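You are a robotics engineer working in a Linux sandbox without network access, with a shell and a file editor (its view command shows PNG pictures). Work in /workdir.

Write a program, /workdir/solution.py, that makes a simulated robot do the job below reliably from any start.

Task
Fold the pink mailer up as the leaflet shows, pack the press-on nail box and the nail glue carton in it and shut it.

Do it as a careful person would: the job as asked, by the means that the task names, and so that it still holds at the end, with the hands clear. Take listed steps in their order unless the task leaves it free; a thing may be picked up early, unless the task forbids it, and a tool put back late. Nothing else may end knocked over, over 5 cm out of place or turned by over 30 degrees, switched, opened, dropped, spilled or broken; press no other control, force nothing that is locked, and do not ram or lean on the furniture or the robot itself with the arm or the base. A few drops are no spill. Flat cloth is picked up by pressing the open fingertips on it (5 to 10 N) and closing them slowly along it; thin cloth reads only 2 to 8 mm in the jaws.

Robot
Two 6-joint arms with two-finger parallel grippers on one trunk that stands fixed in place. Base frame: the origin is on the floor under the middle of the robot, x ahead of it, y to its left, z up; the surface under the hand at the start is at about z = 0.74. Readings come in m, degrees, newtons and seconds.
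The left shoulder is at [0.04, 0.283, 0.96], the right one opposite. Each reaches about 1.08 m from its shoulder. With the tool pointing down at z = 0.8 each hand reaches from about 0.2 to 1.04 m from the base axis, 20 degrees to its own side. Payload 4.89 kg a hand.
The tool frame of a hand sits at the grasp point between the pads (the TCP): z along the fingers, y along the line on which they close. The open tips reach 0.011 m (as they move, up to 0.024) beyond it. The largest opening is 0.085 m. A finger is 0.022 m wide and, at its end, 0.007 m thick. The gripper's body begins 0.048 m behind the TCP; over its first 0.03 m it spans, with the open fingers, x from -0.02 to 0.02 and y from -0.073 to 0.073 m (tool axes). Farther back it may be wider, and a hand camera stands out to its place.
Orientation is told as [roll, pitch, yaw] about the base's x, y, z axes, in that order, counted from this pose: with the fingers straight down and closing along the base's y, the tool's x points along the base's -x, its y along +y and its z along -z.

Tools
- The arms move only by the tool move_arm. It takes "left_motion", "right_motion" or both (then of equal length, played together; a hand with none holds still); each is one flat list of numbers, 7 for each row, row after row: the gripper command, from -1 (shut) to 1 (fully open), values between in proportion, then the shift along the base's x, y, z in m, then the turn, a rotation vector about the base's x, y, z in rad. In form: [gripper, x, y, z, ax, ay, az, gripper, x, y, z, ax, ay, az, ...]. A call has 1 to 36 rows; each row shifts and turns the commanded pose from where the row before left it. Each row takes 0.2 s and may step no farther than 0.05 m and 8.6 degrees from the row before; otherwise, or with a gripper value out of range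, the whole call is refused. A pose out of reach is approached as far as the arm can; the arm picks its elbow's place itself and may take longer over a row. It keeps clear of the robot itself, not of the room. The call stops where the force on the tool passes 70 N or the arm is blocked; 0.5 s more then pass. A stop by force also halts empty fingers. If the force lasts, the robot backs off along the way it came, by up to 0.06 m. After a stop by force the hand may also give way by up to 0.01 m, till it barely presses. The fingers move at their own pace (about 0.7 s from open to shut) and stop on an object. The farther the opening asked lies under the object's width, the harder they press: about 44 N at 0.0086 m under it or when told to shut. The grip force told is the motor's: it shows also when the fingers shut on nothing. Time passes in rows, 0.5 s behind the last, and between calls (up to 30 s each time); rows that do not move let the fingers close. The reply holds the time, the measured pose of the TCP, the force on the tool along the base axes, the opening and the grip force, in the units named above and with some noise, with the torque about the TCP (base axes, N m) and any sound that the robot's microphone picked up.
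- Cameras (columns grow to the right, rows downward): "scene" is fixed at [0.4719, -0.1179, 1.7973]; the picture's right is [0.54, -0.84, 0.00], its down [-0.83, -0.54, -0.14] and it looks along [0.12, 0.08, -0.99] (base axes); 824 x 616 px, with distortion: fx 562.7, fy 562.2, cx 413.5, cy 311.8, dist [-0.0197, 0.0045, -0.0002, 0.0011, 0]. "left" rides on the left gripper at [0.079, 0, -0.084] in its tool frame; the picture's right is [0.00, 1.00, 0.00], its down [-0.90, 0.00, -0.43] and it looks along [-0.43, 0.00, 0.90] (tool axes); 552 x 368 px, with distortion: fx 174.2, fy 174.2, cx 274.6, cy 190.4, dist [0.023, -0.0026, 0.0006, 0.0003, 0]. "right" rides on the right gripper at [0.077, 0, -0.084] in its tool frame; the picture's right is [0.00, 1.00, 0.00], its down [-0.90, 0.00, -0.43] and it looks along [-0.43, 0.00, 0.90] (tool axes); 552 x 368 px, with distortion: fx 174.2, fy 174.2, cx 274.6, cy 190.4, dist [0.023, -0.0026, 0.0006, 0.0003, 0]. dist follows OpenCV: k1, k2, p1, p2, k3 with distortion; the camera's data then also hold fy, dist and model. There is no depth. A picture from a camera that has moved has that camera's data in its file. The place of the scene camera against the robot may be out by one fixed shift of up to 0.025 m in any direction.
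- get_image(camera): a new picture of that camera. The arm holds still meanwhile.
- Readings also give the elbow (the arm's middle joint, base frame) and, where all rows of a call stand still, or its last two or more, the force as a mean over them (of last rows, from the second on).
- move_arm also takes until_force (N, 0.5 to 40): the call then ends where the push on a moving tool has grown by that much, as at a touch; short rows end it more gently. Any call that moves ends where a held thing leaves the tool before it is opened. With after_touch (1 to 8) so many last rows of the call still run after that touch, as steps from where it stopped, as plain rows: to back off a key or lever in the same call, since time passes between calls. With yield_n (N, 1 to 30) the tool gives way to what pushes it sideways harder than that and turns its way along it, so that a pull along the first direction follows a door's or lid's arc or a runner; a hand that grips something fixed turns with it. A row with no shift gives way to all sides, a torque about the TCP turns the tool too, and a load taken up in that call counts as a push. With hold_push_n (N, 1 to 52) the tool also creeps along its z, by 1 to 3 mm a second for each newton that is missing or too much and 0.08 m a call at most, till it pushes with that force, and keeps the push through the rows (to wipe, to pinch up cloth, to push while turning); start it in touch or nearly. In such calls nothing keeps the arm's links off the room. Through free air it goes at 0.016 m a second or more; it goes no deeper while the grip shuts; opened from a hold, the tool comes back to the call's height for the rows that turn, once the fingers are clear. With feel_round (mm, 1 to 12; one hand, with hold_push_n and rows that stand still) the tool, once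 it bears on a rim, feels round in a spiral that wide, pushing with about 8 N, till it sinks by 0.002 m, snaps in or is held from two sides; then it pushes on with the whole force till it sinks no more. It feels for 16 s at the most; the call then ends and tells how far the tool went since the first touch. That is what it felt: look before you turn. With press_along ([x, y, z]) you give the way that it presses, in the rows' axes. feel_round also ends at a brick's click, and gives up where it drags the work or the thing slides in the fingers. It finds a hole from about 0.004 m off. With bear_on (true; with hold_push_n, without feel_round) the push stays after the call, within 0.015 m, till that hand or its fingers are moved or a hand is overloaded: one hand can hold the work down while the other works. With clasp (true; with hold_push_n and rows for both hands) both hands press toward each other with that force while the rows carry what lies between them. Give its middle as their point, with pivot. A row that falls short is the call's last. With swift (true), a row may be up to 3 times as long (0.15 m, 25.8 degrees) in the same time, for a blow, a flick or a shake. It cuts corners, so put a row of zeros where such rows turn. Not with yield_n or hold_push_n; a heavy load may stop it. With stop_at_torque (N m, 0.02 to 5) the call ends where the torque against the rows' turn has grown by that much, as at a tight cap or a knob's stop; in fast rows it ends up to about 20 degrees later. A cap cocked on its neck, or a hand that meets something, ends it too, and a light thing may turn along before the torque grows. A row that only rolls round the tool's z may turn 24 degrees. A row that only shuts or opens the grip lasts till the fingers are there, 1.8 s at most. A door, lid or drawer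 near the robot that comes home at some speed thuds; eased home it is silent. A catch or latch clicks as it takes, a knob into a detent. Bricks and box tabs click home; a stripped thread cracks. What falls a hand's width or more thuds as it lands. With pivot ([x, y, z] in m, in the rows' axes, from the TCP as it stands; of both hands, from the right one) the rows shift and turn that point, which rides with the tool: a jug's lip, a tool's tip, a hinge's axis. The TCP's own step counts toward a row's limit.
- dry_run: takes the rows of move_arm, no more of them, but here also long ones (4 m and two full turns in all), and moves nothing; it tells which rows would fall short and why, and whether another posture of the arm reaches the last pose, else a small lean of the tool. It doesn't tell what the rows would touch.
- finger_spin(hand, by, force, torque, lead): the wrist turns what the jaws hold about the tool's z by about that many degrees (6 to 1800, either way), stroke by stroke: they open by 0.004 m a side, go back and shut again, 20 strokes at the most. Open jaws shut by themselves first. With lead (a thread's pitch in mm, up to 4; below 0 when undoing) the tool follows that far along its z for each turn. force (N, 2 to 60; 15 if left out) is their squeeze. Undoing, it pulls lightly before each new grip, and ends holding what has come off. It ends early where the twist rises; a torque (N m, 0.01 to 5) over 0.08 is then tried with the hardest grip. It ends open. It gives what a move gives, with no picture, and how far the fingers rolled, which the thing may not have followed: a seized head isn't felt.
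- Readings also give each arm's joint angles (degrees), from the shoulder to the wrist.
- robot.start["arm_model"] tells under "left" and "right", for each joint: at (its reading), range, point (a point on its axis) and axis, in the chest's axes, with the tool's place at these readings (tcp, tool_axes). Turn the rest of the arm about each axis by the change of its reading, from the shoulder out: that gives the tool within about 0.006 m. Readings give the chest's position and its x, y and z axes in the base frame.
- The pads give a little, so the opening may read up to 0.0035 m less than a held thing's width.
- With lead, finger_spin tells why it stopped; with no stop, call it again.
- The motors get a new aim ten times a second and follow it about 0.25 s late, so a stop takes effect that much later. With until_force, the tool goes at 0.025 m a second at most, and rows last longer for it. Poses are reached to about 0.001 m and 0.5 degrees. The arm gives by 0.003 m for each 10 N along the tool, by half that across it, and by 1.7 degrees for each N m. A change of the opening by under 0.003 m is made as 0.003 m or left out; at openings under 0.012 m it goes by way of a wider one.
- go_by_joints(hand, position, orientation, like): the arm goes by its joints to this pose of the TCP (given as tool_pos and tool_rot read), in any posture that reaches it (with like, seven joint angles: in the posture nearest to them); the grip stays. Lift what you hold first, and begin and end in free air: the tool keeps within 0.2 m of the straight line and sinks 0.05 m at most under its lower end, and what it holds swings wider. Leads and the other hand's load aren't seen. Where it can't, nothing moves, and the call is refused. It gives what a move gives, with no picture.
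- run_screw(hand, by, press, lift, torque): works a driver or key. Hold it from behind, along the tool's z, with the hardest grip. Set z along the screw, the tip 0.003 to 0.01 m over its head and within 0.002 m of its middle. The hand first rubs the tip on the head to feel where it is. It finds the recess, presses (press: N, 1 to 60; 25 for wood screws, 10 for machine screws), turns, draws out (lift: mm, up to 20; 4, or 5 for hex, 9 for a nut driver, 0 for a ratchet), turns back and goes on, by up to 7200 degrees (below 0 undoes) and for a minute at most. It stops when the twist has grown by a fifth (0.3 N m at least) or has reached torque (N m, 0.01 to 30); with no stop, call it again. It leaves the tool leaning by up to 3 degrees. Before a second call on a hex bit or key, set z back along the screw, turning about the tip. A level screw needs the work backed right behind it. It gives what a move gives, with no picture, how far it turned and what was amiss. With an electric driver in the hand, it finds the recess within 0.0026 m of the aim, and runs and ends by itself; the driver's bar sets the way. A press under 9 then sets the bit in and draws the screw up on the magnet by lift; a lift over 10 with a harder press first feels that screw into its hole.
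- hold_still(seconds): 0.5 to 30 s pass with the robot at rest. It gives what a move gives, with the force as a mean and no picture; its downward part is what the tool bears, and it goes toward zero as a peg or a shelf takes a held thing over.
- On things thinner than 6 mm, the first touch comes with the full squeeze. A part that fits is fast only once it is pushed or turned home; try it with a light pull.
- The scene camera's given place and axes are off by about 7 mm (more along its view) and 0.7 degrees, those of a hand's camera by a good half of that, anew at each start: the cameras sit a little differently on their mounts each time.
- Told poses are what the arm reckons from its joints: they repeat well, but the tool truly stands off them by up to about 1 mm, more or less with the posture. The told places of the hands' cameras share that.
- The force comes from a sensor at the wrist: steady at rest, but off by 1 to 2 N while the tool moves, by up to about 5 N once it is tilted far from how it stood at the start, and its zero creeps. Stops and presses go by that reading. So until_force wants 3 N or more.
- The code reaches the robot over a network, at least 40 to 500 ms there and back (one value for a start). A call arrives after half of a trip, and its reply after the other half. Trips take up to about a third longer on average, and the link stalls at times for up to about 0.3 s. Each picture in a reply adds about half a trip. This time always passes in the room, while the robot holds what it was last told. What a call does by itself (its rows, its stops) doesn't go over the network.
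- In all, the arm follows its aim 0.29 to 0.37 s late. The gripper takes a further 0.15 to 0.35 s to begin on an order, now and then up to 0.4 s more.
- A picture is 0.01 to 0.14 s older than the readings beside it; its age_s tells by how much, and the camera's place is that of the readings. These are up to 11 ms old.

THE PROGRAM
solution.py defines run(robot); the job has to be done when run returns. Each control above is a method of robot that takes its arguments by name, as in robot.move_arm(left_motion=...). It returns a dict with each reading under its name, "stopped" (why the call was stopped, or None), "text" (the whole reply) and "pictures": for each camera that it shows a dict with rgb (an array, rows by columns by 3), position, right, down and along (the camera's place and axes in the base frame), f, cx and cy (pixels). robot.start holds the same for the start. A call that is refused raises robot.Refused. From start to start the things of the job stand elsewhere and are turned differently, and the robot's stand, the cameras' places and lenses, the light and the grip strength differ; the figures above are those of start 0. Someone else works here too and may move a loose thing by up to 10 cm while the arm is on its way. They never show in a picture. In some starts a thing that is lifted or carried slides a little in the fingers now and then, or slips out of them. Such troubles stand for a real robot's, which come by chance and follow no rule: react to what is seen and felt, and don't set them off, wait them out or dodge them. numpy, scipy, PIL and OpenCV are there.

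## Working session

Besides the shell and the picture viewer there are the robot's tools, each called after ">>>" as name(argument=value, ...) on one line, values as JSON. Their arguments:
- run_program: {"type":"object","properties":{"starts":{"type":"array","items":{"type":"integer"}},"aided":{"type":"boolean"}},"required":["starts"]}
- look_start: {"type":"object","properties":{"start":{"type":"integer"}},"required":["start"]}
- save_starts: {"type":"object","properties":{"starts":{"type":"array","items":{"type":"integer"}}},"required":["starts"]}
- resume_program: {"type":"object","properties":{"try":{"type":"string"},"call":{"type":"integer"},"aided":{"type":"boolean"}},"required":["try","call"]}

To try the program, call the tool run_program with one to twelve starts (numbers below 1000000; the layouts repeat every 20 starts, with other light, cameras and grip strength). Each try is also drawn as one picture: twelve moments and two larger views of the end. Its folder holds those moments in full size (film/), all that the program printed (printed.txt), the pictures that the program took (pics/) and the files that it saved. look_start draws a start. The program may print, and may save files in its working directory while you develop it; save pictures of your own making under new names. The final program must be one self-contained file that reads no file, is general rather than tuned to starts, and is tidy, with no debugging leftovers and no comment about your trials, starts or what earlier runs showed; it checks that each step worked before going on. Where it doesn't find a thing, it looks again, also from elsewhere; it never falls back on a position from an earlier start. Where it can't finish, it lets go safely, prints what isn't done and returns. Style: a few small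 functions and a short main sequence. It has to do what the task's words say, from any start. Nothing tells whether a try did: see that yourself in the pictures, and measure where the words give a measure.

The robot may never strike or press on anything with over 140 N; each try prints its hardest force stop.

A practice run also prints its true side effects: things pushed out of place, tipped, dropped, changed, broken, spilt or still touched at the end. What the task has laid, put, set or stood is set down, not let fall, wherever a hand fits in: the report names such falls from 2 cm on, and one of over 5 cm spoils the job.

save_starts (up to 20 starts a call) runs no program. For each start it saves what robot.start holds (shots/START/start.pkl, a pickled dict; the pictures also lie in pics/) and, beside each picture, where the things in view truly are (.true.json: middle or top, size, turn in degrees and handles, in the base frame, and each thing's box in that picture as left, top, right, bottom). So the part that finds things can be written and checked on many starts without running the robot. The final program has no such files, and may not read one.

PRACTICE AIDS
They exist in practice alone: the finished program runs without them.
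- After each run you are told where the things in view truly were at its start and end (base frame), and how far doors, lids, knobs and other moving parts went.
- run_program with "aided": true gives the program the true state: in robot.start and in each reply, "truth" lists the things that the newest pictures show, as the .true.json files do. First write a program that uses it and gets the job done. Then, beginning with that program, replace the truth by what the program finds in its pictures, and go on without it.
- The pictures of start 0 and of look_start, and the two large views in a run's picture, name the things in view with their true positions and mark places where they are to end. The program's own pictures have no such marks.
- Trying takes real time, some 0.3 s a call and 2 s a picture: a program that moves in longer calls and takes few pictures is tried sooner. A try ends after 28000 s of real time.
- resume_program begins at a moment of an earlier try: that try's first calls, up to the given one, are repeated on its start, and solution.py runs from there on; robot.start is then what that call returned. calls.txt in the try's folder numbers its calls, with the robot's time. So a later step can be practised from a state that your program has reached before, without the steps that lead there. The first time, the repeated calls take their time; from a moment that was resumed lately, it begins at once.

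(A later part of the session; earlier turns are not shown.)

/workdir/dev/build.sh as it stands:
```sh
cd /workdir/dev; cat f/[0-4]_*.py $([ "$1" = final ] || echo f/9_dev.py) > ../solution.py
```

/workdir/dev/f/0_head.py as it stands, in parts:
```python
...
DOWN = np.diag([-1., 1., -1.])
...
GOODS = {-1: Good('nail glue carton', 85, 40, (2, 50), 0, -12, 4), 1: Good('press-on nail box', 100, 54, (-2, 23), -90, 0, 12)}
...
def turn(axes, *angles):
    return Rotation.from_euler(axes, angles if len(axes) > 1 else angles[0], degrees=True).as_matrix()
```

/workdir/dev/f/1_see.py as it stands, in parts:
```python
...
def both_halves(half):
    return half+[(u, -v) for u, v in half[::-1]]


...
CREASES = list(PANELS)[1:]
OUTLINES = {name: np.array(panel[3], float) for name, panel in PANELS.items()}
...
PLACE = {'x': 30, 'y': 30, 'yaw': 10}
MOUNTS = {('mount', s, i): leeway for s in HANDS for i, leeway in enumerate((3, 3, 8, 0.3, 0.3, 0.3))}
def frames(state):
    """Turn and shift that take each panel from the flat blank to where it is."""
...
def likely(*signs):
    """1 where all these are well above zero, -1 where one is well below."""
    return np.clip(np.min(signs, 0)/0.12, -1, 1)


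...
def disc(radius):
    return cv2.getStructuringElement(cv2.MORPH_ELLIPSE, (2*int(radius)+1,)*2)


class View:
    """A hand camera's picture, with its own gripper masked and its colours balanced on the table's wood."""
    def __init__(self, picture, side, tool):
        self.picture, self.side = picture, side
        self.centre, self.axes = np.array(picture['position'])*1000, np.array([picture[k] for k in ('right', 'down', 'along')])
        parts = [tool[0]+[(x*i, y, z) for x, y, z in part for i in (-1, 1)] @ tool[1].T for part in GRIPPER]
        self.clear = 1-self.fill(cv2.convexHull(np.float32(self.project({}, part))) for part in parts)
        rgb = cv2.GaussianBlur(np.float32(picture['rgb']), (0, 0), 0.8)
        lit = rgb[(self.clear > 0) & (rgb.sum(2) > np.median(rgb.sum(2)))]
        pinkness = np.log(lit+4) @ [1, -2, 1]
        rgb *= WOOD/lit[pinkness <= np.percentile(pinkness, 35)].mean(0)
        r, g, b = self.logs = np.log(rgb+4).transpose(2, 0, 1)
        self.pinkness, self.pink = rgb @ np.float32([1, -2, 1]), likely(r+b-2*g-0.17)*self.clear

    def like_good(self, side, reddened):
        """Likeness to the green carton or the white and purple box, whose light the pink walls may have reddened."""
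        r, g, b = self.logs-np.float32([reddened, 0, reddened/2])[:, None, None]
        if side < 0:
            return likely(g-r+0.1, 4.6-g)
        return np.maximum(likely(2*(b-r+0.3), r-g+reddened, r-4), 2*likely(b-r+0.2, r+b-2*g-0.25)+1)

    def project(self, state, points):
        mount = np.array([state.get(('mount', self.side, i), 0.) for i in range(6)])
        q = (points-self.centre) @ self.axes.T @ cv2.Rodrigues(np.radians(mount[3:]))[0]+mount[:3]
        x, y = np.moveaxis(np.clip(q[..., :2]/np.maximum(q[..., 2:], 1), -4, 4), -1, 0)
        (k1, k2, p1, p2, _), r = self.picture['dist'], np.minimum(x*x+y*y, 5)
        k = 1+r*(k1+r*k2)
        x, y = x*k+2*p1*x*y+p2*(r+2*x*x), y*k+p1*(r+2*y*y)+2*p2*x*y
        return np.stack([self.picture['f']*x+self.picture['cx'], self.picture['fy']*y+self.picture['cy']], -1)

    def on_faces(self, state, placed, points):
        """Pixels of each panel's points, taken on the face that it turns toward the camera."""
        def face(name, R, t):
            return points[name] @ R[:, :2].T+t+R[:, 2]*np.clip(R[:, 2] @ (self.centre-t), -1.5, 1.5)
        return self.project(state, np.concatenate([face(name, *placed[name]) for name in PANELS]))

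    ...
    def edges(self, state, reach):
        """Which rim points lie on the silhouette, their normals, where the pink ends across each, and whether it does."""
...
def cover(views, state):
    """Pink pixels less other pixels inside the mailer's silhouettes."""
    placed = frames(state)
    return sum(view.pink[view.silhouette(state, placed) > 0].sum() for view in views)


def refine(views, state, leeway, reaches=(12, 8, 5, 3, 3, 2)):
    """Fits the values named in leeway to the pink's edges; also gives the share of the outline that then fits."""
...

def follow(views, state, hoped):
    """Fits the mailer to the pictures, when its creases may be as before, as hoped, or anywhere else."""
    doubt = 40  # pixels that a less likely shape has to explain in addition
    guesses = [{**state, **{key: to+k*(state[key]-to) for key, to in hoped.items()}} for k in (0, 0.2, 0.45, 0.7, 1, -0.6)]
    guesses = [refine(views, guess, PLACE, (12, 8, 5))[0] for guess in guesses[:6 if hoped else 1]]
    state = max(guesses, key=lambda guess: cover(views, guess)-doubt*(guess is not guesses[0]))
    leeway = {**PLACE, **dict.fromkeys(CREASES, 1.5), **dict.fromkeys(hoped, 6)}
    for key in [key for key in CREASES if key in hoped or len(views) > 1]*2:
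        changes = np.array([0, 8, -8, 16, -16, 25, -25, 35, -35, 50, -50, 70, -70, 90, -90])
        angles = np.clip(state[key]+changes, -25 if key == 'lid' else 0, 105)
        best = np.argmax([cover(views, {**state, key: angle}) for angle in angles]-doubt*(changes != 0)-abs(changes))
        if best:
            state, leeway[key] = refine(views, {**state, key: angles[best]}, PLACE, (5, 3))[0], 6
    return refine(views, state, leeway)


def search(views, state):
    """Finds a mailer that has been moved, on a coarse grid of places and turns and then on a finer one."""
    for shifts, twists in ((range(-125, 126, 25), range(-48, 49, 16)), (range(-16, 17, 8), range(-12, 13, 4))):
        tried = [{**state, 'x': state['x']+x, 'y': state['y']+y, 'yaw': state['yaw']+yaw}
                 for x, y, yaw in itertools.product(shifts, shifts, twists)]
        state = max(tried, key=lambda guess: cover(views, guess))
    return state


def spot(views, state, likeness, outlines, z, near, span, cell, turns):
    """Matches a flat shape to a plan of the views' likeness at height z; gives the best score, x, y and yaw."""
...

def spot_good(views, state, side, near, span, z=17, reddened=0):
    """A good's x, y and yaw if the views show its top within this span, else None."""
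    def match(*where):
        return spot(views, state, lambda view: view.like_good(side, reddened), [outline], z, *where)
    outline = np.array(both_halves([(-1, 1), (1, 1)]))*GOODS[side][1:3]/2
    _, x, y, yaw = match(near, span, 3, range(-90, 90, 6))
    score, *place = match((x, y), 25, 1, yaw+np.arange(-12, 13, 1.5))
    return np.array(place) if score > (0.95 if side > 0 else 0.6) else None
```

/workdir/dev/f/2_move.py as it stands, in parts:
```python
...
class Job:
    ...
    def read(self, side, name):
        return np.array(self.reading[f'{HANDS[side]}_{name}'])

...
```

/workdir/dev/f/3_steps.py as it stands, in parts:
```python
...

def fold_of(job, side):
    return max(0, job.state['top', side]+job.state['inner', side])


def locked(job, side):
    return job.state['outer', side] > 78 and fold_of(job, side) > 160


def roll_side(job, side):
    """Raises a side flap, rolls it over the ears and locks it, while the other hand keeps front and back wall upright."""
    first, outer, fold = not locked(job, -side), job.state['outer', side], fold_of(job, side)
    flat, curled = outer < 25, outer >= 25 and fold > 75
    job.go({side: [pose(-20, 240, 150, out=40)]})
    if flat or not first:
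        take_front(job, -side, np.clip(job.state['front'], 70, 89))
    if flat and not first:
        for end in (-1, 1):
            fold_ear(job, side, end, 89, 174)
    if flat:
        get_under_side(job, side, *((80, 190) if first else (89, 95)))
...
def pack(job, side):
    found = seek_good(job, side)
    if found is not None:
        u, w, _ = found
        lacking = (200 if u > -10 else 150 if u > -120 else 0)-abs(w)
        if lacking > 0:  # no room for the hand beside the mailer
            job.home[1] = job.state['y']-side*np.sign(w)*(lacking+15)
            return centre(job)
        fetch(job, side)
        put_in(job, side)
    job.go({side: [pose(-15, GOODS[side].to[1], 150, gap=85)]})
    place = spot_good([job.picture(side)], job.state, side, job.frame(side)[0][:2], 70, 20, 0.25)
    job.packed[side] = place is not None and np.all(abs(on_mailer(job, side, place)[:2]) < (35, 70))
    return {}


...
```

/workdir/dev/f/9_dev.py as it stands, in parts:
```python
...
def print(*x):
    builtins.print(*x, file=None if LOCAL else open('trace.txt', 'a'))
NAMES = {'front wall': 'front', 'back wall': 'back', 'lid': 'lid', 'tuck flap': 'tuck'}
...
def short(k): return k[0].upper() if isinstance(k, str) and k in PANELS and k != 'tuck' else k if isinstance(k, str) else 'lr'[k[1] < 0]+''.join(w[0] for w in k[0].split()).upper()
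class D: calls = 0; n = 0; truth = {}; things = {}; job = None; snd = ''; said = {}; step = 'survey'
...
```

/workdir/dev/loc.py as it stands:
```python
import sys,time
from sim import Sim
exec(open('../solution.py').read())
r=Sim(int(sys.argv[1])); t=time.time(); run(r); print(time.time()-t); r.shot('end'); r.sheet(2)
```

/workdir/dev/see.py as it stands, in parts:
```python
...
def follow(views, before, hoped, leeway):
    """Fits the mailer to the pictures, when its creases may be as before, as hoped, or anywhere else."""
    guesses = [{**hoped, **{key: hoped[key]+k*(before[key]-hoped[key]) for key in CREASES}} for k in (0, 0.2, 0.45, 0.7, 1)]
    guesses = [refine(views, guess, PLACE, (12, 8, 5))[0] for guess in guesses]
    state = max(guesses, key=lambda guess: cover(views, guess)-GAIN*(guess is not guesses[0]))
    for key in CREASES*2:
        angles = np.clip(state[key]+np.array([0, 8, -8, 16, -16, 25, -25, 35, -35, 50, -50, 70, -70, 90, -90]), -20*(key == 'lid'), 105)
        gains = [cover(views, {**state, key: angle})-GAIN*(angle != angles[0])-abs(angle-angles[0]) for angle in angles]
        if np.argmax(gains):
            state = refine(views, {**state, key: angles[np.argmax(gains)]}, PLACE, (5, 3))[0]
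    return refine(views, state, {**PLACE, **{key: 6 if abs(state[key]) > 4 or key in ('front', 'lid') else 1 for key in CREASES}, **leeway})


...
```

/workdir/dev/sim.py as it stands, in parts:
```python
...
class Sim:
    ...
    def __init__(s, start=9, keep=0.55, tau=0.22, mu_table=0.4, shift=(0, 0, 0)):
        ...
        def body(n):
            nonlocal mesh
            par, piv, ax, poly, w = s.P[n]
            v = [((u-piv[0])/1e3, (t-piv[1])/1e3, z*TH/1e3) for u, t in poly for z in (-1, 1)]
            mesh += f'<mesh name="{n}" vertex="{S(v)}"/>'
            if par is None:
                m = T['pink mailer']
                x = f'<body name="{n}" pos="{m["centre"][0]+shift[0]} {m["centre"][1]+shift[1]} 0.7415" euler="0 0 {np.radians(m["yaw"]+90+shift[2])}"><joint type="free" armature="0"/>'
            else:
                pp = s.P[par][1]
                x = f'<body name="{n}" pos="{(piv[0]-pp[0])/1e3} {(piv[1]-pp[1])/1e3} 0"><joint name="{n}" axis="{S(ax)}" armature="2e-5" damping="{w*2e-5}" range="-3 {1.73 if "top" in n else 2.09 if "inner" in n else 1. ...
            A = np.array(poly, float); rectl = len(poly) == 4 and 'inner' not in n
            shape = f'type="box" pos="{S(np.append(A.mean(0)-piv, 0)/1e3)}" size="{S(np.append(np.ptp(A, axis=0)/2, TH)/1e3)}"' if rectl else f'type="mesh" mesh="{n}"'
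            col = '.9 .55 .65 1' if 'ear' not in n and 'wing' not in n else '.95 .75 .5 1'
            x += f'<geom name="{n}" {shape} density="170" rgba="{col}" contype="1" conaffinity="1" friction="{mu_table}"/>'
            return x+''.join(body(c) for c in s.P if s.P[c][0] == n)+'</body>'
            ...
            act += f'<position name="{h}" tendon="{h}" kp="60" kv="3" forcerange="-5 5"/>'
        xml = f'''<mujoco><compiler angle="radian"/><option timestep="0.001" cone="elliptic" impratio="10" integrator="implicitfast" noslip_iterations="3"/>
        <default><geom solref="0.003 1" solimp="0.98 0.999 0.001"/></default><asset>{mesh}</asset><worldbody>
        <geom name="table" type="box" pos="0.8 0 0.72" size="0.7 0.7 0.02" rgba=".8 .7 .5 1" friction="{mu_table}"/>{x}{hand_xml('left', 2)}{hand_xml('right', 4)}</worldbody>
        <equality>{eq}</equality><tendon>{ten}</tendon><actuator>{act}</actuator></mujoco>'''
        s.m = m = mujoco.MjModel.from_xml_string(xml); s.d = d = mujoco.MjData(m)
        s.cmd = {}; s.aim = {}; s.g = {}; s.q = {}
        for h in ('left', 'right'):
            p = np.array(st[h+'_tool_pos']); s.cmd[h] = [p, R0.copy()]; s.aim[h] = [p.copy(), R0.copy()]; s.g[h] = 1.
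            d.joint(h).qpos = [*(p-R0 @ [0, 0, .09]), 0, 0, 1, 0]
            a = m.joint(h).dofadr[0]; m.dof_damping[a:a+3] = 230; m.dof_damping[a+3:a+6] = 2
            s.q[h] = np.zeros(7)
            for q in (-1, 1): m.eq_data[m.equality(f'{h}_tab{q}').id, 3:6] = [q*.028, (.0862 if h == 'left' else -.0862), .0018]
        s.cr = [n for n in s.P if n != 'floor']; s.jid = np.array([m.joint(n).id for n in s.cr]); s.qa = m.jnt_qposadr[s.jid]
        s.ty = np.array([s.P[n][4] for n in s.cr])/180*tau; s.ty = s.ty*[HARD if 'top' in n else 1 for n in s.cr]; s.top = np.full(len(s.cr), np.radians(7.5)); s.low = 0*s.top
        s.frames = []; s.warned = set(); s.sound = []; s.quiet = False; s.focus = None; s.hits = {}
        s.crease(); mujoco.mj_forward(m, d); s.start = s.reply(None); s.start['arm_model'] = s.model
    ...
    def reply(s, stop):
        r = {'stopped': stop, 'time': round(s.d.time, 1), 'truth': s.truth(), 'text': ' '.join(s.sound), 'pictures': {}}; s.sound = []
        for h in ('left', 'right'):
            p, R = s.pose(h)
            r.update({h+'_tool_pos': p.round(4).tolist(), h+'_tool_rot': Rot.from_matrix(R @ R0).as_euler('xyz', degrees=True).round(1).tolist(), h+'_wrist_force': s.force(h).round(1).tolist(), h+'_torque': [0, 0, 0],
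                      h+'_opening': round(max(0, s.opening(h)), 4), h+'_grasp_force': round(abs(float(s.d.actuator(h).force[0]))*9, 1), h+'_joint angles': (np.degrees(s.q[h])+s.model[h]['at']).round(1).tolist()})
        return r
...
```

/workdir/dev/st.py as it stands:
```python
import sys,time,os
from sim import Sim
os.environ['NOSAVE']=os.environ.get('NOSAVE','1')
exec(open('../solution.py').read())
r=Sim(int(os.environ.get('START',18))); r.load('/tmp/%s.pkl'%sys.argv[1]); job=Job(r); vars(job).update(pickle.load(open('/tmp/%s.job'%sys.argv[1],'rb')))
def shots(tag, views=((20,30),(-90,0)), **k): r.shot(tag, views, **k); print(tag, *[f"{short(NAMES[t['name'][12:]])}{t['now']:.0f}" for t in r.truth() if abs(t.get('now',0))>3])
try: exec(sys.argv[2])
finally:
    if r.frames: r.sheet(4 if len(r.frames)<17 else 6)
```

```bash
cd /workdir/dev; cat > /tmp/d.py <<'E'
def draw(view, state, text='', zoom=2.5, crop=(170,40,410,240)):
    im = np.clip(np.exp(view.logs.transpose(1,2,0))*1.1, 0, 255).astype(np.uint8)[..., ::-1].copy()
    im = cv2.resize(im, None, fx=zoom, fy=zoom, interpolation=cv2.INTER_CUBIC); placed = frames(state); Z = lambda p: np.int32(((p+.5)*zoom-.5)*8)
    if text != 'raw':
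        for p in np.split(view.on_faces(state, placed, OUTLINES), np.cumsum([len(o) for o in OUTLINES.values()])[:-1]): cv2.polylines(im, [Z(p)], True, (255, 255, 0), 1, cv2.LINE_AA, 3)
        ch, nm, at, found = view.edges(state, 3)
        for p, f in zip(at, found): cv2.circle(im, tuple(Z(p)), 10, (0, 255, 0) if f else (0, 0, 255), -1, cv2.LINE_AA, 3)
    if crop: im = im[int(crop[1]*zoom):int(crop[3]*zoom), int(crop[0]*zoom):int(crop[2]*zoom)].copy()
    cv2.putText(im, text, (4, 14), 0, .5, (0, 255, 255), 1); return im
def sheet(ims, n):
    ims = ims+[ims[0]*0]*(-len(ims) % n); cv2.imwrite('/workdir/view/a.png', np.vstack([np.hstack(ims[i:i+n]) for i in range(0, len(ims), n)]))
E
cp /tmp/d.py draw.py; python3 st.py fold_ears1 "
exec(open('draw.py').read())
V=views_from(job,OBLIQUE); st=job.state
for t in (0,10,20,28,40,50,60,70,85,100): print(t,[round(float(cover([v],{**st,('front ear',1):t}))) for v in V], [round(float(cover([v],{**st,('back ear',1):t}))) for v in V])
sheet([draw(v,st) for v in V],2)"
```

```text
0 [21627, 23367] [21227, 23326]
10 [21820, 23356] [21311, 23326]
20 [21912, 23366] [21403, 23320]
28 [21938, 23378] [21495, 23310]
40 [21921, 23389] [21641, 23308]
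50 [21918, 23394] [21756, 23316]
60 [21918, 23400] [21874, 23329]
70 [21918, 23403] [21956, 23353]
85 [21925, 23406] [21941, 23380]
100 [21930, 23398] [21941, 23323]
```

View /workdir/view/a.png

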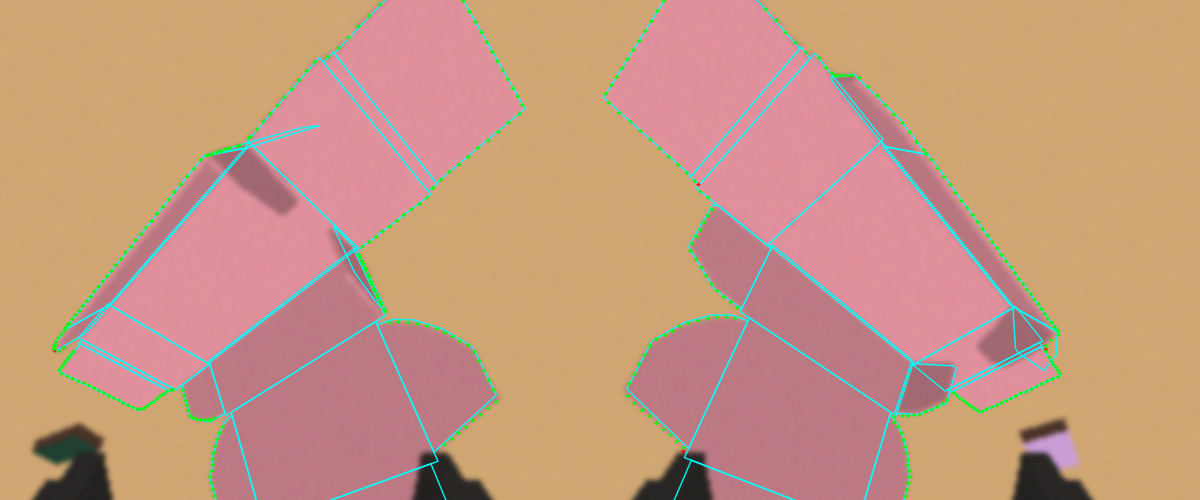

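```bash
cd /workdir/dev; python3 - <<'E'
s=open('f/1_see.py').read()
i=s.index('def follow'); j=s.index('def search')
s=s[:i]+'''def follow(views, state, hoped):
    """Fits the mailer to the pictures, when its creases may be as before, as hoped, or anywhere else."""
    doubt, expected = 40, {**state, **hoped}  # an unexpected shape has to explain this many pixels more
    guesses = [{**state, **{key: to+k*(state[key]-to) for key, to in hoped.items()}} for k in (0, 0.2, 0.45, 0.7, 1, -0.6)]
    guesses = [refine(views, guess, PLACE, (12, 8, 5))[0] for guess in guesses[:6 if hoped else 1]]
    state = max(guesses, key=lambda guess: cover(views, guess)-doubt*(guess is not guesses[0]))
    changes = np.array([0, 4, -4, 8, -8, 16, -16, 25, -25, 35, -35, 45, -45, 57, -57, 70, -70, 90, -90])
    for key in [key for key in CREASES if key in hoped or len(views) > 1]*2:
        angles = np.append(np.clip(expected[key]+changes, -25 if key == 'lid' else 0, 105), state[key])
        surprise = abs(angles-expected[key])
        angle = angles[np.argmax([cover(views, {**state, key: angle}) for angle in angles]-doubt*(surprise > 1)-surprise)]
        if angle != state[key]:
            state = refine(views, {**state, key: angle}, PLACE, (5, 3))[0]
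    leeway = {key: 6 if key in hoped or abs(state[key]-expected[key]) > 1 else 1.5 for key in CREASES}
    return refine(views, state, {**PLACE, **dict.fromkeys(hoped, 6), **leeway})


'''+s[j:]
open('f/1_see.py','w').write(s)
E
sh build.sh; python3 loc.py 18 > /tmp/o1 2>&1 &
cat > vt.py <<'E'
import pickle, glob, time, sys, os
os.chdir('/workdir/dev')
for f_ in sorted(glob.glob('f/[0-9]_*.py')): exec(open(f_).read())
exec(open('draw.py').read())
def view_of(r):
    rd = r['reading']; return View(r['pic'], 1 if r['cam'] == 'left' else -1, (np.array(rd[r['cam']+'_tool_pos'])*1000, turn('xyz', *rd[r['cam']+'_tool_rot']) @ DOWN))
def load(run):
    looks = []
    for f in sorted(glob.glob(f'/workdir/runs/{run}/log*.pkl')):
        r = pickle.load(open(f, 'rb')); rd = r['reading']
        if r['cam'] == 'scene': continue
        if not (looks and looks[-1]['tag'] == r['tag'] and looks[-1]['time'] == rd['time']):
            looks.append(dict(tag=r['tag'], time=rd['time'], views=[], truth={}, things={}, n=f.split('log')[1].split('_')[0], state=r.get('state')))
            if 'angle' in r: looks[-1]['expected'] = dict(r['angle'], x=r['origin'][0], y=r['origin'][1], yaw=np.degrees(np.arctan2(r['axes'][1, 0], r['axes'][0, 0])), tilt=0)
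        L = looks[-1]; L['views'].append(view_of(r))
        for t in r['truth'] or []:
            n = t['name'].replace('pink mailer ', ''); L['things'][n] = t
            if n == 'pink mailer': L['truth'].update(x=t['centre'][0]*1000, y=t['centre'][1]*1000, yaw=t['yaw']+90, tilt=t['tilt'])
            if n in NAMES: L['truth'][NAMES[n]] = t['now']
    return looks
E
cat > vt2.py <<'E'
exec(open('/workdir/dev/vt.py').read())
def track(run):
    looks=load(run); st={**dict.fromkeys([*CREASES,*MOUNTS],0.), **looks[2]['truth']}
    st,q=refine([v for L in looks[:3] for v in L['views']], st, {**PLACE, **MOUNTS})
    T={**{k:0. for k in CREASES}, **looks[2]['truth']}; out=[]; E=[]
    for L in looks[3:]:
        if L['tag'] in ('tip','enter','down','good'):
            T.update(L['truth']) if L['tag']=='good' else 0
            continue
        hoped={k:v for k,v in L['expected'].items() if abs(v-T[k])>1e-3 and k!='tilt'}
        st.update({k:hoped.pop(k) for k in PLACE if k in hoped},tilt=0)
        if L['tag']=='hooked': hoped={'tilt': 4.5, 'back': 2, 'front': 49}
        st,q=follow(L['views'],st,hoped); T.update(L['truth'])
        e={k:st[k]-v for k,v in L['truth'].items()}; E.append([q]+[e[k] for k in PLACE])
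        bad=[f"{short(k)}{st[k]:.0f}/{L['truth'][k]:.0f}" for k in e if k not in PLACE and abs(e[k])>(4 if isinstance(k,str) else 9)]
        if bad: print(f"{L['n']} {L['tag'][:11]:11s} q{q:.2f}", *bad)
        out.append((L,dict(st)))
    print('min/max', np.min(E,0).round(1), np.max(E,0).round(1))
    return out
if __name__=='__main__':
    for r in sys.argv[1:]:
        print('==',r); out=track(r); pickle.dump([s for L,s in out],open(f'/tmp/fit_{r}.pkl','wb'))
E
python3 vt2.py 030_start7 030_start0 030_start4 030_start9 030_start11 030_start18; wait; cat /tmp/o1
```

```text
== 030_start7
24 roll_side   q0.90 lI155/98 lO139/90
26 lean_lid    q0.92 lI155/98 lO138/90
29 pack        q0.93 lI155/98 lO137/90
32 pack        q0.92 lI154/98 lO136/90
34 fold_wing   q0.89 lI154/98 lO136/90
36 fold_wing   q0.92 lI154/98 lO135/90
38 tuck        q0.91 lO135/90 lI154/97
41 shut        q0.92 lI154/96 lO135/90 L82/91
min/max [ 0.9 -1.7 -1.2 -0.4] [ 1.  -0.7  0.3  0.1]
== 030_start0
24 roll_side   q0.83 rI104/70 rT102/38 rBE45/79
26 roll_side   q0.81 rI105/72 rT102/29 rBE45/79
28 centre      q0.81 rI103/72 rT100/29 rBE44/79
min/max [ 0.8  1.  -1.9 -0.7] [ 1.   2.3 -0.9  0.2]
== 030_start4
22 roll_side   q0.85 rI31/70 rT73/39 lFE82/61 lBE78/61 rBE88/78
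24 roll_side   q0.83 rI32/70 rT72/39 lFE82/61 rBE87/78 lBE78/61
min/max [ 0.8 -2.3 -0.  -0.2] [ 1.  -1.1  0.7  0.5]
== 030_start9
min/max [ 0.9 -0.7  0.3 -0.4] [1.  0.5 1.3 0.7]
== 030_start11
24 roll_side   q0.92 rFE90/79
26 lean_lid    q0.92 rFE90/79
29 pack        q0.92 rFE90/79
32 pack        q0.92 rFE90/79
34 fold_wing   q0.93 rFE90/79
36 fold_wing   q0.94 rFE90/79
38 tuck        q0.76 rFE90/76 rBE84/73 rO65/1 rT85/21 rI95/-1
41 shut        q0.97 rFE90/61
43 roll_side   q0.97 rFE90/61 F87/91
45 centre      q0.98 rFE90/61
min/max [ 0.8  0.6 -1.7 -0.7] [ 1.   2.3 -0.1  0.3]
== 030_start18
26 roll_side   q0.94 lFE90/79 lI42/33
28 roll_side   q0.94 lFE90/79 lBE89/79
min/max [ 0.9 -1.3 -0.9 -0.7] [ 1.  -0.4 -0.   0.2]
  good1 span550 z17 s3.26 [225.0, 233.0, 44.0] err +0 +0 -0 z17 tilt0
  good-1 span550 z17 s1.39 [-151.0, 350.0, -42.0] err +0 +1 -0 z17 tilt0
survey c9 p6 t8 454,-39,32 q1.00 [+0.1 +0.0 -0.1]
 mounts [2.0, -2.1, 6.1, -0.0, -0.0, 0.1, 2.2, -2.6, 6.1, 0.1, 0.0, 0.0]
 lift 22 level 0.0
 lift 42 level 0.0
raise_front c48 p8 t66 455,-39,32 q0.99 [+0.1 -0.2 -0.0] F49
raise_back. c58 p9 t88 426,-64,-23 q1.00 [-0.8 -0.5 +0.2]
raise_back c68 p11 t108 427,-63,-21 q0.98 [+0.1 -0.2 +0.0] B61
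centre c75 p13 t120 491,-66,-0 q0.99 [+0.1 -0.1 -0.0]
bend_front c85 p15 t137 491,-66,-0 q0.98 [+0.1 -0.1 -0.1] F64
fold_ears1 c95 p17 t162 492,-66,-0 q0.98 [-0.0 -0.0 +0.0] lFE81/85 lBE79
fold_ears-1 c105 p19 t186 493,-66,-0 q0.97 [+0.0 -0.1 -0.0] rFE81/85 rBE79
roll_side-1. c114 p20 t204 494,-66,-0 q0.97 [-0.1 -0.3 -0.0] rO41
   [sim 211.2] contact left_cpla / lid 0.4 N
   [sim 223.2] contact left lid wing / left_cpla 0.8 N
   [sim 225.2] right tabs click
roll_side-1 c127 p22 t232 CLICK 497,-58,-3 q0.97 [-0.7 -0.1 -0.1] F88 B86 rFE91 rBE90 rO88 rT83/90 rI98/89
   [sim 247.0] contact left front ear / left_knkb 1.1 N
   [sim 269.2] left tabs click
roll_side1 c145 p24 t277 CLICK 497,-59,-3 q0.96 [-0.9 -0.1 -0.0] F110/88 lFE90 lBE90 lO88 lT83/93 lI98/86
   [sim 284.1] contact right_knkb / tuck flap 1.1 N
lean_lid c151 p26 t291 497,-59,-3 q0.96 [-0.8 -0.0 -0.1] L-9
  good-1 span520 z17 s1.40 [30.0, 354.0, -76.0] err -0 +0 -0 z17 tilt0
  good-1 span130 z17 s1.42 [31.0, 354.0, -76.0] err +1 +0 -0 z17 tilt0
  good-1 span30 z86 s1.08 [2.0, 49.0, 0.0] err +1 +1 -0 z86 tilt12
  good-1 span70 z20 s1.30 [2.0, 50.0, 0.0] err +0 +0 +0 z20 tilt0
pack-1 c167 p32 t314 497,-59,-3 q0.97 [-0.9 -0.1 -0.0]
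  good1 span520 z17 s3.30 [5.0, 341.0, 79.0] err -0 +0 -0 z17 tilt0
  good1 span130 z17 s3.36 [6.0, 341.0, 79.0] err +1 +0 -0 z17 tilt0
  good1 span30 z94 s3.16 [-2.0, 24.0, 90.0] err +0 +0 -0 z93 tilt0
  good1 span70 z20 s0.95 None 
pack1 c183 p38 t340 497,-59,-3 q0.98 [-0.9 -0.1 -0.1]
  good1 span520 z17 s2.49 [-1.0, 15.0, 90.0] err +1 -8 -0 z20 tilt0
  good1 span520 z17 s3.16 [0.0, 20.0, 90.0] err +2 -3 -0 z20 tilt0
  good1 span520 z17 s2.56 [-2.0, 15.0, 90.0] err -0 -8 -0 z20 tilt0
  good1 span520 z17 s3.12 [-0.0, 22.0, 90.0] err +2 -1 -0 z20 tilt0
  good1 span70 z20 s0.95 None 
pack1 c196 p45 t352 497,-58,-3 q0.97 [-0.9 +0.0 -0.1]
  good1 span520 z17 s2.48 [-1.0, 5.0, 90.0] err -0 -17 -0 z20 tilt0
  good1 span520 z17 s3.16 [-0.0, 20.0, 90.0] err +2 -2 -0 z20 tilt0
  good1 span520 z17 s2.55 [-2.0, 15.0, 90.0] err -0 -7 -0 z20 tilt0
  good1 span520 z17 s3.11 [-0.0, 22.0, 90.0] err +2 -0 -0 z20 tilt0
  good1 span70 z20 s0.95 None 
pack1 c209 p52 t363 497,-59,-3 q0.97 [-0.8 -0.0 -0.1]
  good1 span520 z17 s2.48 [-2.0, 14.0, -89.0] err -0 -9 +1 z20 tilt0
  good1 span520 z17 s3.16 [-0.0, 20.0, 90.0] err +2 -3 -0 z20 tilt0
  good1 span520 z17 s2.56 [-2.0, 15.0, 90.0] err -0 -8 -0 z20 tilt0
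  good1 span520 z17 s3.11 [-0.0, 22.0, 90.0] err +2 -1 -0 z20 tilt0
  good1 span70 z20 s0.95 None 
pack1 c222 p59 t374 497,-58,-3 q0.96 [-0.8 +0.1 -0.1]
  good1 span520 z17 s2.49 [-2.0, 14.0, -89.0] err -0 -8 +1 z20 tilt0
  good1 span520 z17 s3.16 [-0.0, 20.0, 90.0] err +2 -2 -0 z20 tilt0
  good1 span520 z17 s2.56 [-2.0, 15.0, 90.0] err -0 -7 -0 z20 tilt0
  good1 span520 z17 s3.12 [-0.0, 22.0, 90.0] err +2 -0 -0 z20 tilt0
  good1 span70 z20 s0.95 None 
pack1 c235 p66 t385 497,-58,-3 q0.96 [-0.9 +0.0 -0.1]
  good1 span520 z17 s2.50 [-2.0, 14.0, -89.0] err -0 -8 +1 z20 tilt0
  good1 span520 z17 s3.16 [-0.0, 20.0, 90.0] err +2 -2 -0 z20 tilt0
  good1 span520 z17 s2.55 [-2.0, 15.0, 90.0] err -0 -7 -0 z20 tilt0
  good1 span520 z17 s3.11 [-0.0, 22.0, 90.0] err +2 -0 -0 z20 tilt0
  good1 span70 z20 s0.95 None 
pack1 c248 p73 t396 497,-58,-3 q0.96 [-0.9 +0.0 -0.1]
Gave up: pack did not work. Not done: pack, fold_wing, fold_wing, shut
102.50584721565247
```

```bash
cd /workdir/dev; python3 - <<'E'
s=open('f/1_see.py').read()
s=s.replace("""likely(r+b-2*g-0.17)*self.clear
""","""likely(r+b-2*g-0.17)*self.clear
        self.sure = np.float32(cv2.erode(np.uint8(self.pink > 0), disc(1)))-cv2.erode(np.uint8(self.pink < 0), disc(2))
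""")
s=s.replace('''    """Pink pixels less other pixels inside the mailer's silhouettes."""''','''    """Surely pink pixels less surely other ones inside the mailer's silhouettes."""''').replace("view.pink[view.silhouette","view.sure[view.silhouette")
s=s.replace("(0, 0.2, 0.45, 0.7, 1, -0.6)","(0, 0.2, 0.45, 0.7, 1)").replace("guesses[:6 if hoped else 1]","guesses[:5 if hoped else 1]").replace("-25 if key == 'lid' else 0, 105)","-25 if key == 'lid' else 0, 92)").replace("doubt, expected = 40,","doubt, expected = 25,")
s=s.replace("-doubt*(surprise > 1)-surprise)","-doubt*(surprise > 1)-surprise/2)")
i=s.index('    def like_good'); j=s.index('    def project')
s=s[:i]+'''    def like_good(self, side, inside):
        """Likeness to the white and purple box, or to the green carton, which looks redder inside the pink mailer."""
        r, g, b = self.logs
        if side < 0:
            return likely(g-r+(0.35 if inside else 0.1), 4.6-g)
        return np.maximum(likely(2*(b-r+0.3), r-g, r-4), 2*likely(b-r+0.2, r+b-2*g-0.25)+1)

'''+s[j:]
s=s.replace("z=17, reddened=0","z=17, inside=False").replace("like_good(side, reddened)","like_good(side, inside)")
s=s.replace("np.append(np.clip(expected[key]+changes, -25 if key == 'lid' else 0, 92), state[key])","np.append(np.clip(expected[key]+changes, -25*(key == 'lid'), max(92, expected[key])), state[key])")
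open('f/1_see.py','w').write(s)
s=open('f/3_steps.py').read()
s=s.replace("70, 20, 0.25)","70, 20, True)")
s=s.replace('''def fold_of(job, side):
    return max(0, job.state['top', side]+job.state['inner', side])


def locked(job, side):
    return job.state['outer', side] > 78 and fold_of(job, side) > 160
''','''def locked(job, side):
    """A side wall stays upright only if its tabs are in their slots."""
    return job.state['outer', side] > 80
''').replace("job.state['outer', side], fold_of(job, side)\n","job.state['outer', side], max(0, job.state['top', side]+job.state['inner', side])\n")
s=s.replace("    first, outer, fold = not locked(job, -side), job.state['outer', side], max(0, job.state['top', side]+job.state['inner', side])\n    flat, curled = outer < 25, outer >= 25 and fold > 75","    outer, fold = job.state['outer', side], max(0, job.state['top', side]+job.state['inner', side])\n    first, flat, curled = not locked(job, -side), outer < 25, outer >= 25 and fold > 75")
open('f/3_steps.py','w').write(s)
s=open('vt2.py').read()
s=s.replace("        st,q=follow","        if L['tag']=='roll_side' and run in ('030_start0','030_start4'): hoped={('outer',-1):52,('top',-1):38,('inner',-1):70}\n        st,q=follow")
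open('vt2.py','w').write(s)
E
sh build.sh; python3 loc.py 18 > /tmp/o1 2>&1 &
python3 vt2.py 030_start7 030_start0 030_start4 030_start9 030_start11 030_start18; wait; tail -n +13 /tmp/o1
cat > /tmp/c.py <<'E'
exec(open('/workdir/dev/vt.py').read())
for r in (7,9,11):
    run=f'030_start{r}'; st=pickle.load(open(f'/tmp/fit_{run}.pkl','rb'))[0]; T={}
    for L in load(run):
        T.update(L['things'])
        if L['tag'] in ('pack','lean_lid'):
            st.update(L['truth']); o=[]
            for v in L['views']:
              for k in (-1,1):
                D.job=None; f=spot([v],st,lambda v:v.like_good(k,True),[np.array(both_halves([(-1,1),(1,1)]))*GOODS[k][1:3]/2],20,(st['x'],st['y']),70,2,range(-90,90,4)); t=T[GOODS[k].name]
                o.append(f"{k}: {f[0]:.2f}({f[1]-t['centre'][0]*1000:+.0f},{f[2]-t['centre'][1]*1000:+.0f})")
            print(run,L['n'],L['tag'],*o)
E
python3 /tmp/c.py
```

```text
== 030_start7
41 shut        q0.94 L98/91
min/max [ 0.9 -1.9 -1.2 -0.4] [ 1.  -0.9 -0.   0.1]
== 030_start0
min/max [ 0.9  1.  -1.9 -0.7] [ 1.   2.2 -0.9  0.2]
== 030_start4
22 roll_side   q0.90 lFE82/61 lBE78/61
24 roll_side   q0.91 lFE82/61 lBE78/61
min/max [ 0.9 -2.3 -0.  -0.2] [ 1.  -1.1  1.   0.5]
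== 030_start9
min/max [ 0.9 -0.7  0.3 -0.4] [1.  0.5 1.3 0.7]
== 030_start11
24 roll_side   q0.92 rFE90/79
26 lean_lid    q0.92 rFE90/79
29 pack        q0.91 rFE90/79
32 pack        q0.91 rFE90/79
34 fold_wing   q0.92 rFE90/79
36 fold_wing   q0.93 rFE90/79
38 tuck        q0.82 rFE90/76 rBE84/73 rO69/1 rI39/-1 F86/90
41 shut        q0.97 rFE90/61
43 roll_side   q0.97 rFE90/61 F87/91
45 centre      q0.98 rFE90/61
min/max [ 0.8  0.6 -1.7 -0.6] [ 1.   2.3 -0.1  0.3]
== 030_start18
26 roll_side   q0.94 lFE90/79
28 roll_side   q0.93 lFE90/79 lI52/41 lBE89/79
min/max [ 0.9 -1.3 -0.9 -0.7] [ 1.  -0.4 -0.   0.2]
fold_ears-1 c105 p19 t186 493,-66,-0 q0.97 [+0.0 -0.1 -0.0] rFE81/85 rBE78
roll_side-1. c114 p20 t204 494,-66,-0 q0.97 [-0.1 -0.3 -0.1] rO41
   [sim 211.2] contact left_cpla / lid 0.7 N
   [sim 213.7] contact left lid wing / left_cpla 0.5 N
   [sim 225.2] right tabs click
roll_side-1 c127 p22 t232 CLICK 498,-58,-3 q0.96 [-0.7 -0.1 -0.2] F88 B86 rFE91 rBE90 rO88 rT83/90 rI98/89
   [sim 247.0] contact left front ear / left_knkb 3.1 N
   [sim 269.2] left tabs click
roll_side1 c145 p24 t276 CLICK 497,-59,-3 q0.95 [-0.7 +0.0 -0.2] lFE91 lBE90 lO88 lT83/93 lI98/86
   [sim 283.9] contact right_knkb / tuck flap 1.1 N
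lean_lid c151 p26 t291 497,-59,-3 q0.97 [-0.8 +0.1 -0.1] L-9
  good-1 span520 z17 s1.40 [33.0, 354.0, -77.0] err +0 +0 -0 z17 tilt0
  good-1 span130 z17 s1.42 [33.0, 354.0, -77.0] err +0 +0 -0 z17 tilt0
  good-1 span30 z86 s1.09 [2.0, 49.0, -0.0] err +1 +1 +0 z86 tilt12
  good-1 span70 z20 s1.30 [2.0, 51.0, -0.0] err +1 -1 +0 z20 tilt0
pack-1 c167 p32 t314 497,-59,-3 q0.97 [-0.8 -0.0 -0.1]
  good1 span520 z17 s3.31 [2.0, 341.0, 80.0] err +0 +0 -0 z17 tilt0
  good1 span130 z17 s3.37 [2.0, 341.0, 80.0] err +0 +0 -0 z17 tilt0
  good1 span30 z94 s3.16 [-2.0, 23.0, -90.0] err +0 -0 -0 z93 tilt0
  good1 span70 z20 s3.23 [-1.0, 23.0, -90.0] err +0 -0 +0 z20 tilt0
pack1 c183 p38 t340 497,-59,-3 q0.97 [-0.8 +0.1 -0.1]
fold_wing1 c191 p40 t357 498,-59,-4 q0.96 [-0.7 -0.1 -0.0] lW86/94
fold_wing-1 c199 p42 t374 498,-58,-4 q0.98 [-0.8 +0.0 -0.1] rW86/94
   [sim 378.3] left wrist near singular [ -4.  33.   0. 127. 128.  14.  58.]
   [sim 395.1] right arm near trunk
shut. c209 p43 t401 498,-58,-4 q0.97 [-0.7 +0.2 -0.2] L10 tuck58
shut c218 p45 t422 499,-59,-3 q0.98 [-0.8 -0.0 -0.2] L98 tuck88
The mailer is folded, packed and shut.
100.22070384025574
030_start7 26 lean_lid -1: 0.44(-59,+250) 1: -0.49(-47,-306) -1: 0.56(-57,+390) 1: -0.49(-67,-254)
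030_start7 29 pack -1: 0.40(-49,+86) 1: -0.50(-45,-288) -1: 0.58(-47,+226) 1: -0.49(-61,-244)
030_start7 32 pack -1: 0.52(-13,+171) 1: 1.43(-1,-8) -1: 0.53(-39,+221) 1: 1.57(-1,-2)
030_start9 28 lean_lid -1: 0.50(-143,+218) 1: -0.49(-144,-257) -1: 0.57(-149,+224) 1: -0.48(-140,-213)
030_start9 31 pack -1: 0.87(-3,+13) 1: -0.46(-116,-317) -1: 0.78(-1,+7) 1: -0.47(-160,-213)
030_start9 34 pack -1: 0.81(-3,+11) 1: 1.43(+0,-3) -1: 0.84(-1,+11) 1: 1.64(-2,+1)
030_start11 26 lean_lid -1: 0.59(-40,+296) 1: -0.49(-39,-299) -1: 0.49(-46,+332) 1: -0.50(-63,-263)
030_start11 29 pack -1: 0.90(-4,+2) 1: -0.36(-15,-351) -1: 0.83(+0,-4) 1: -0.46(+11,-375)
030_start11 32 pack -1: 0.89(-3,+2) 1: -0.36(-42,-359) -1: 0.83(-1,-4) 1: -0.46(-40,-365)
```

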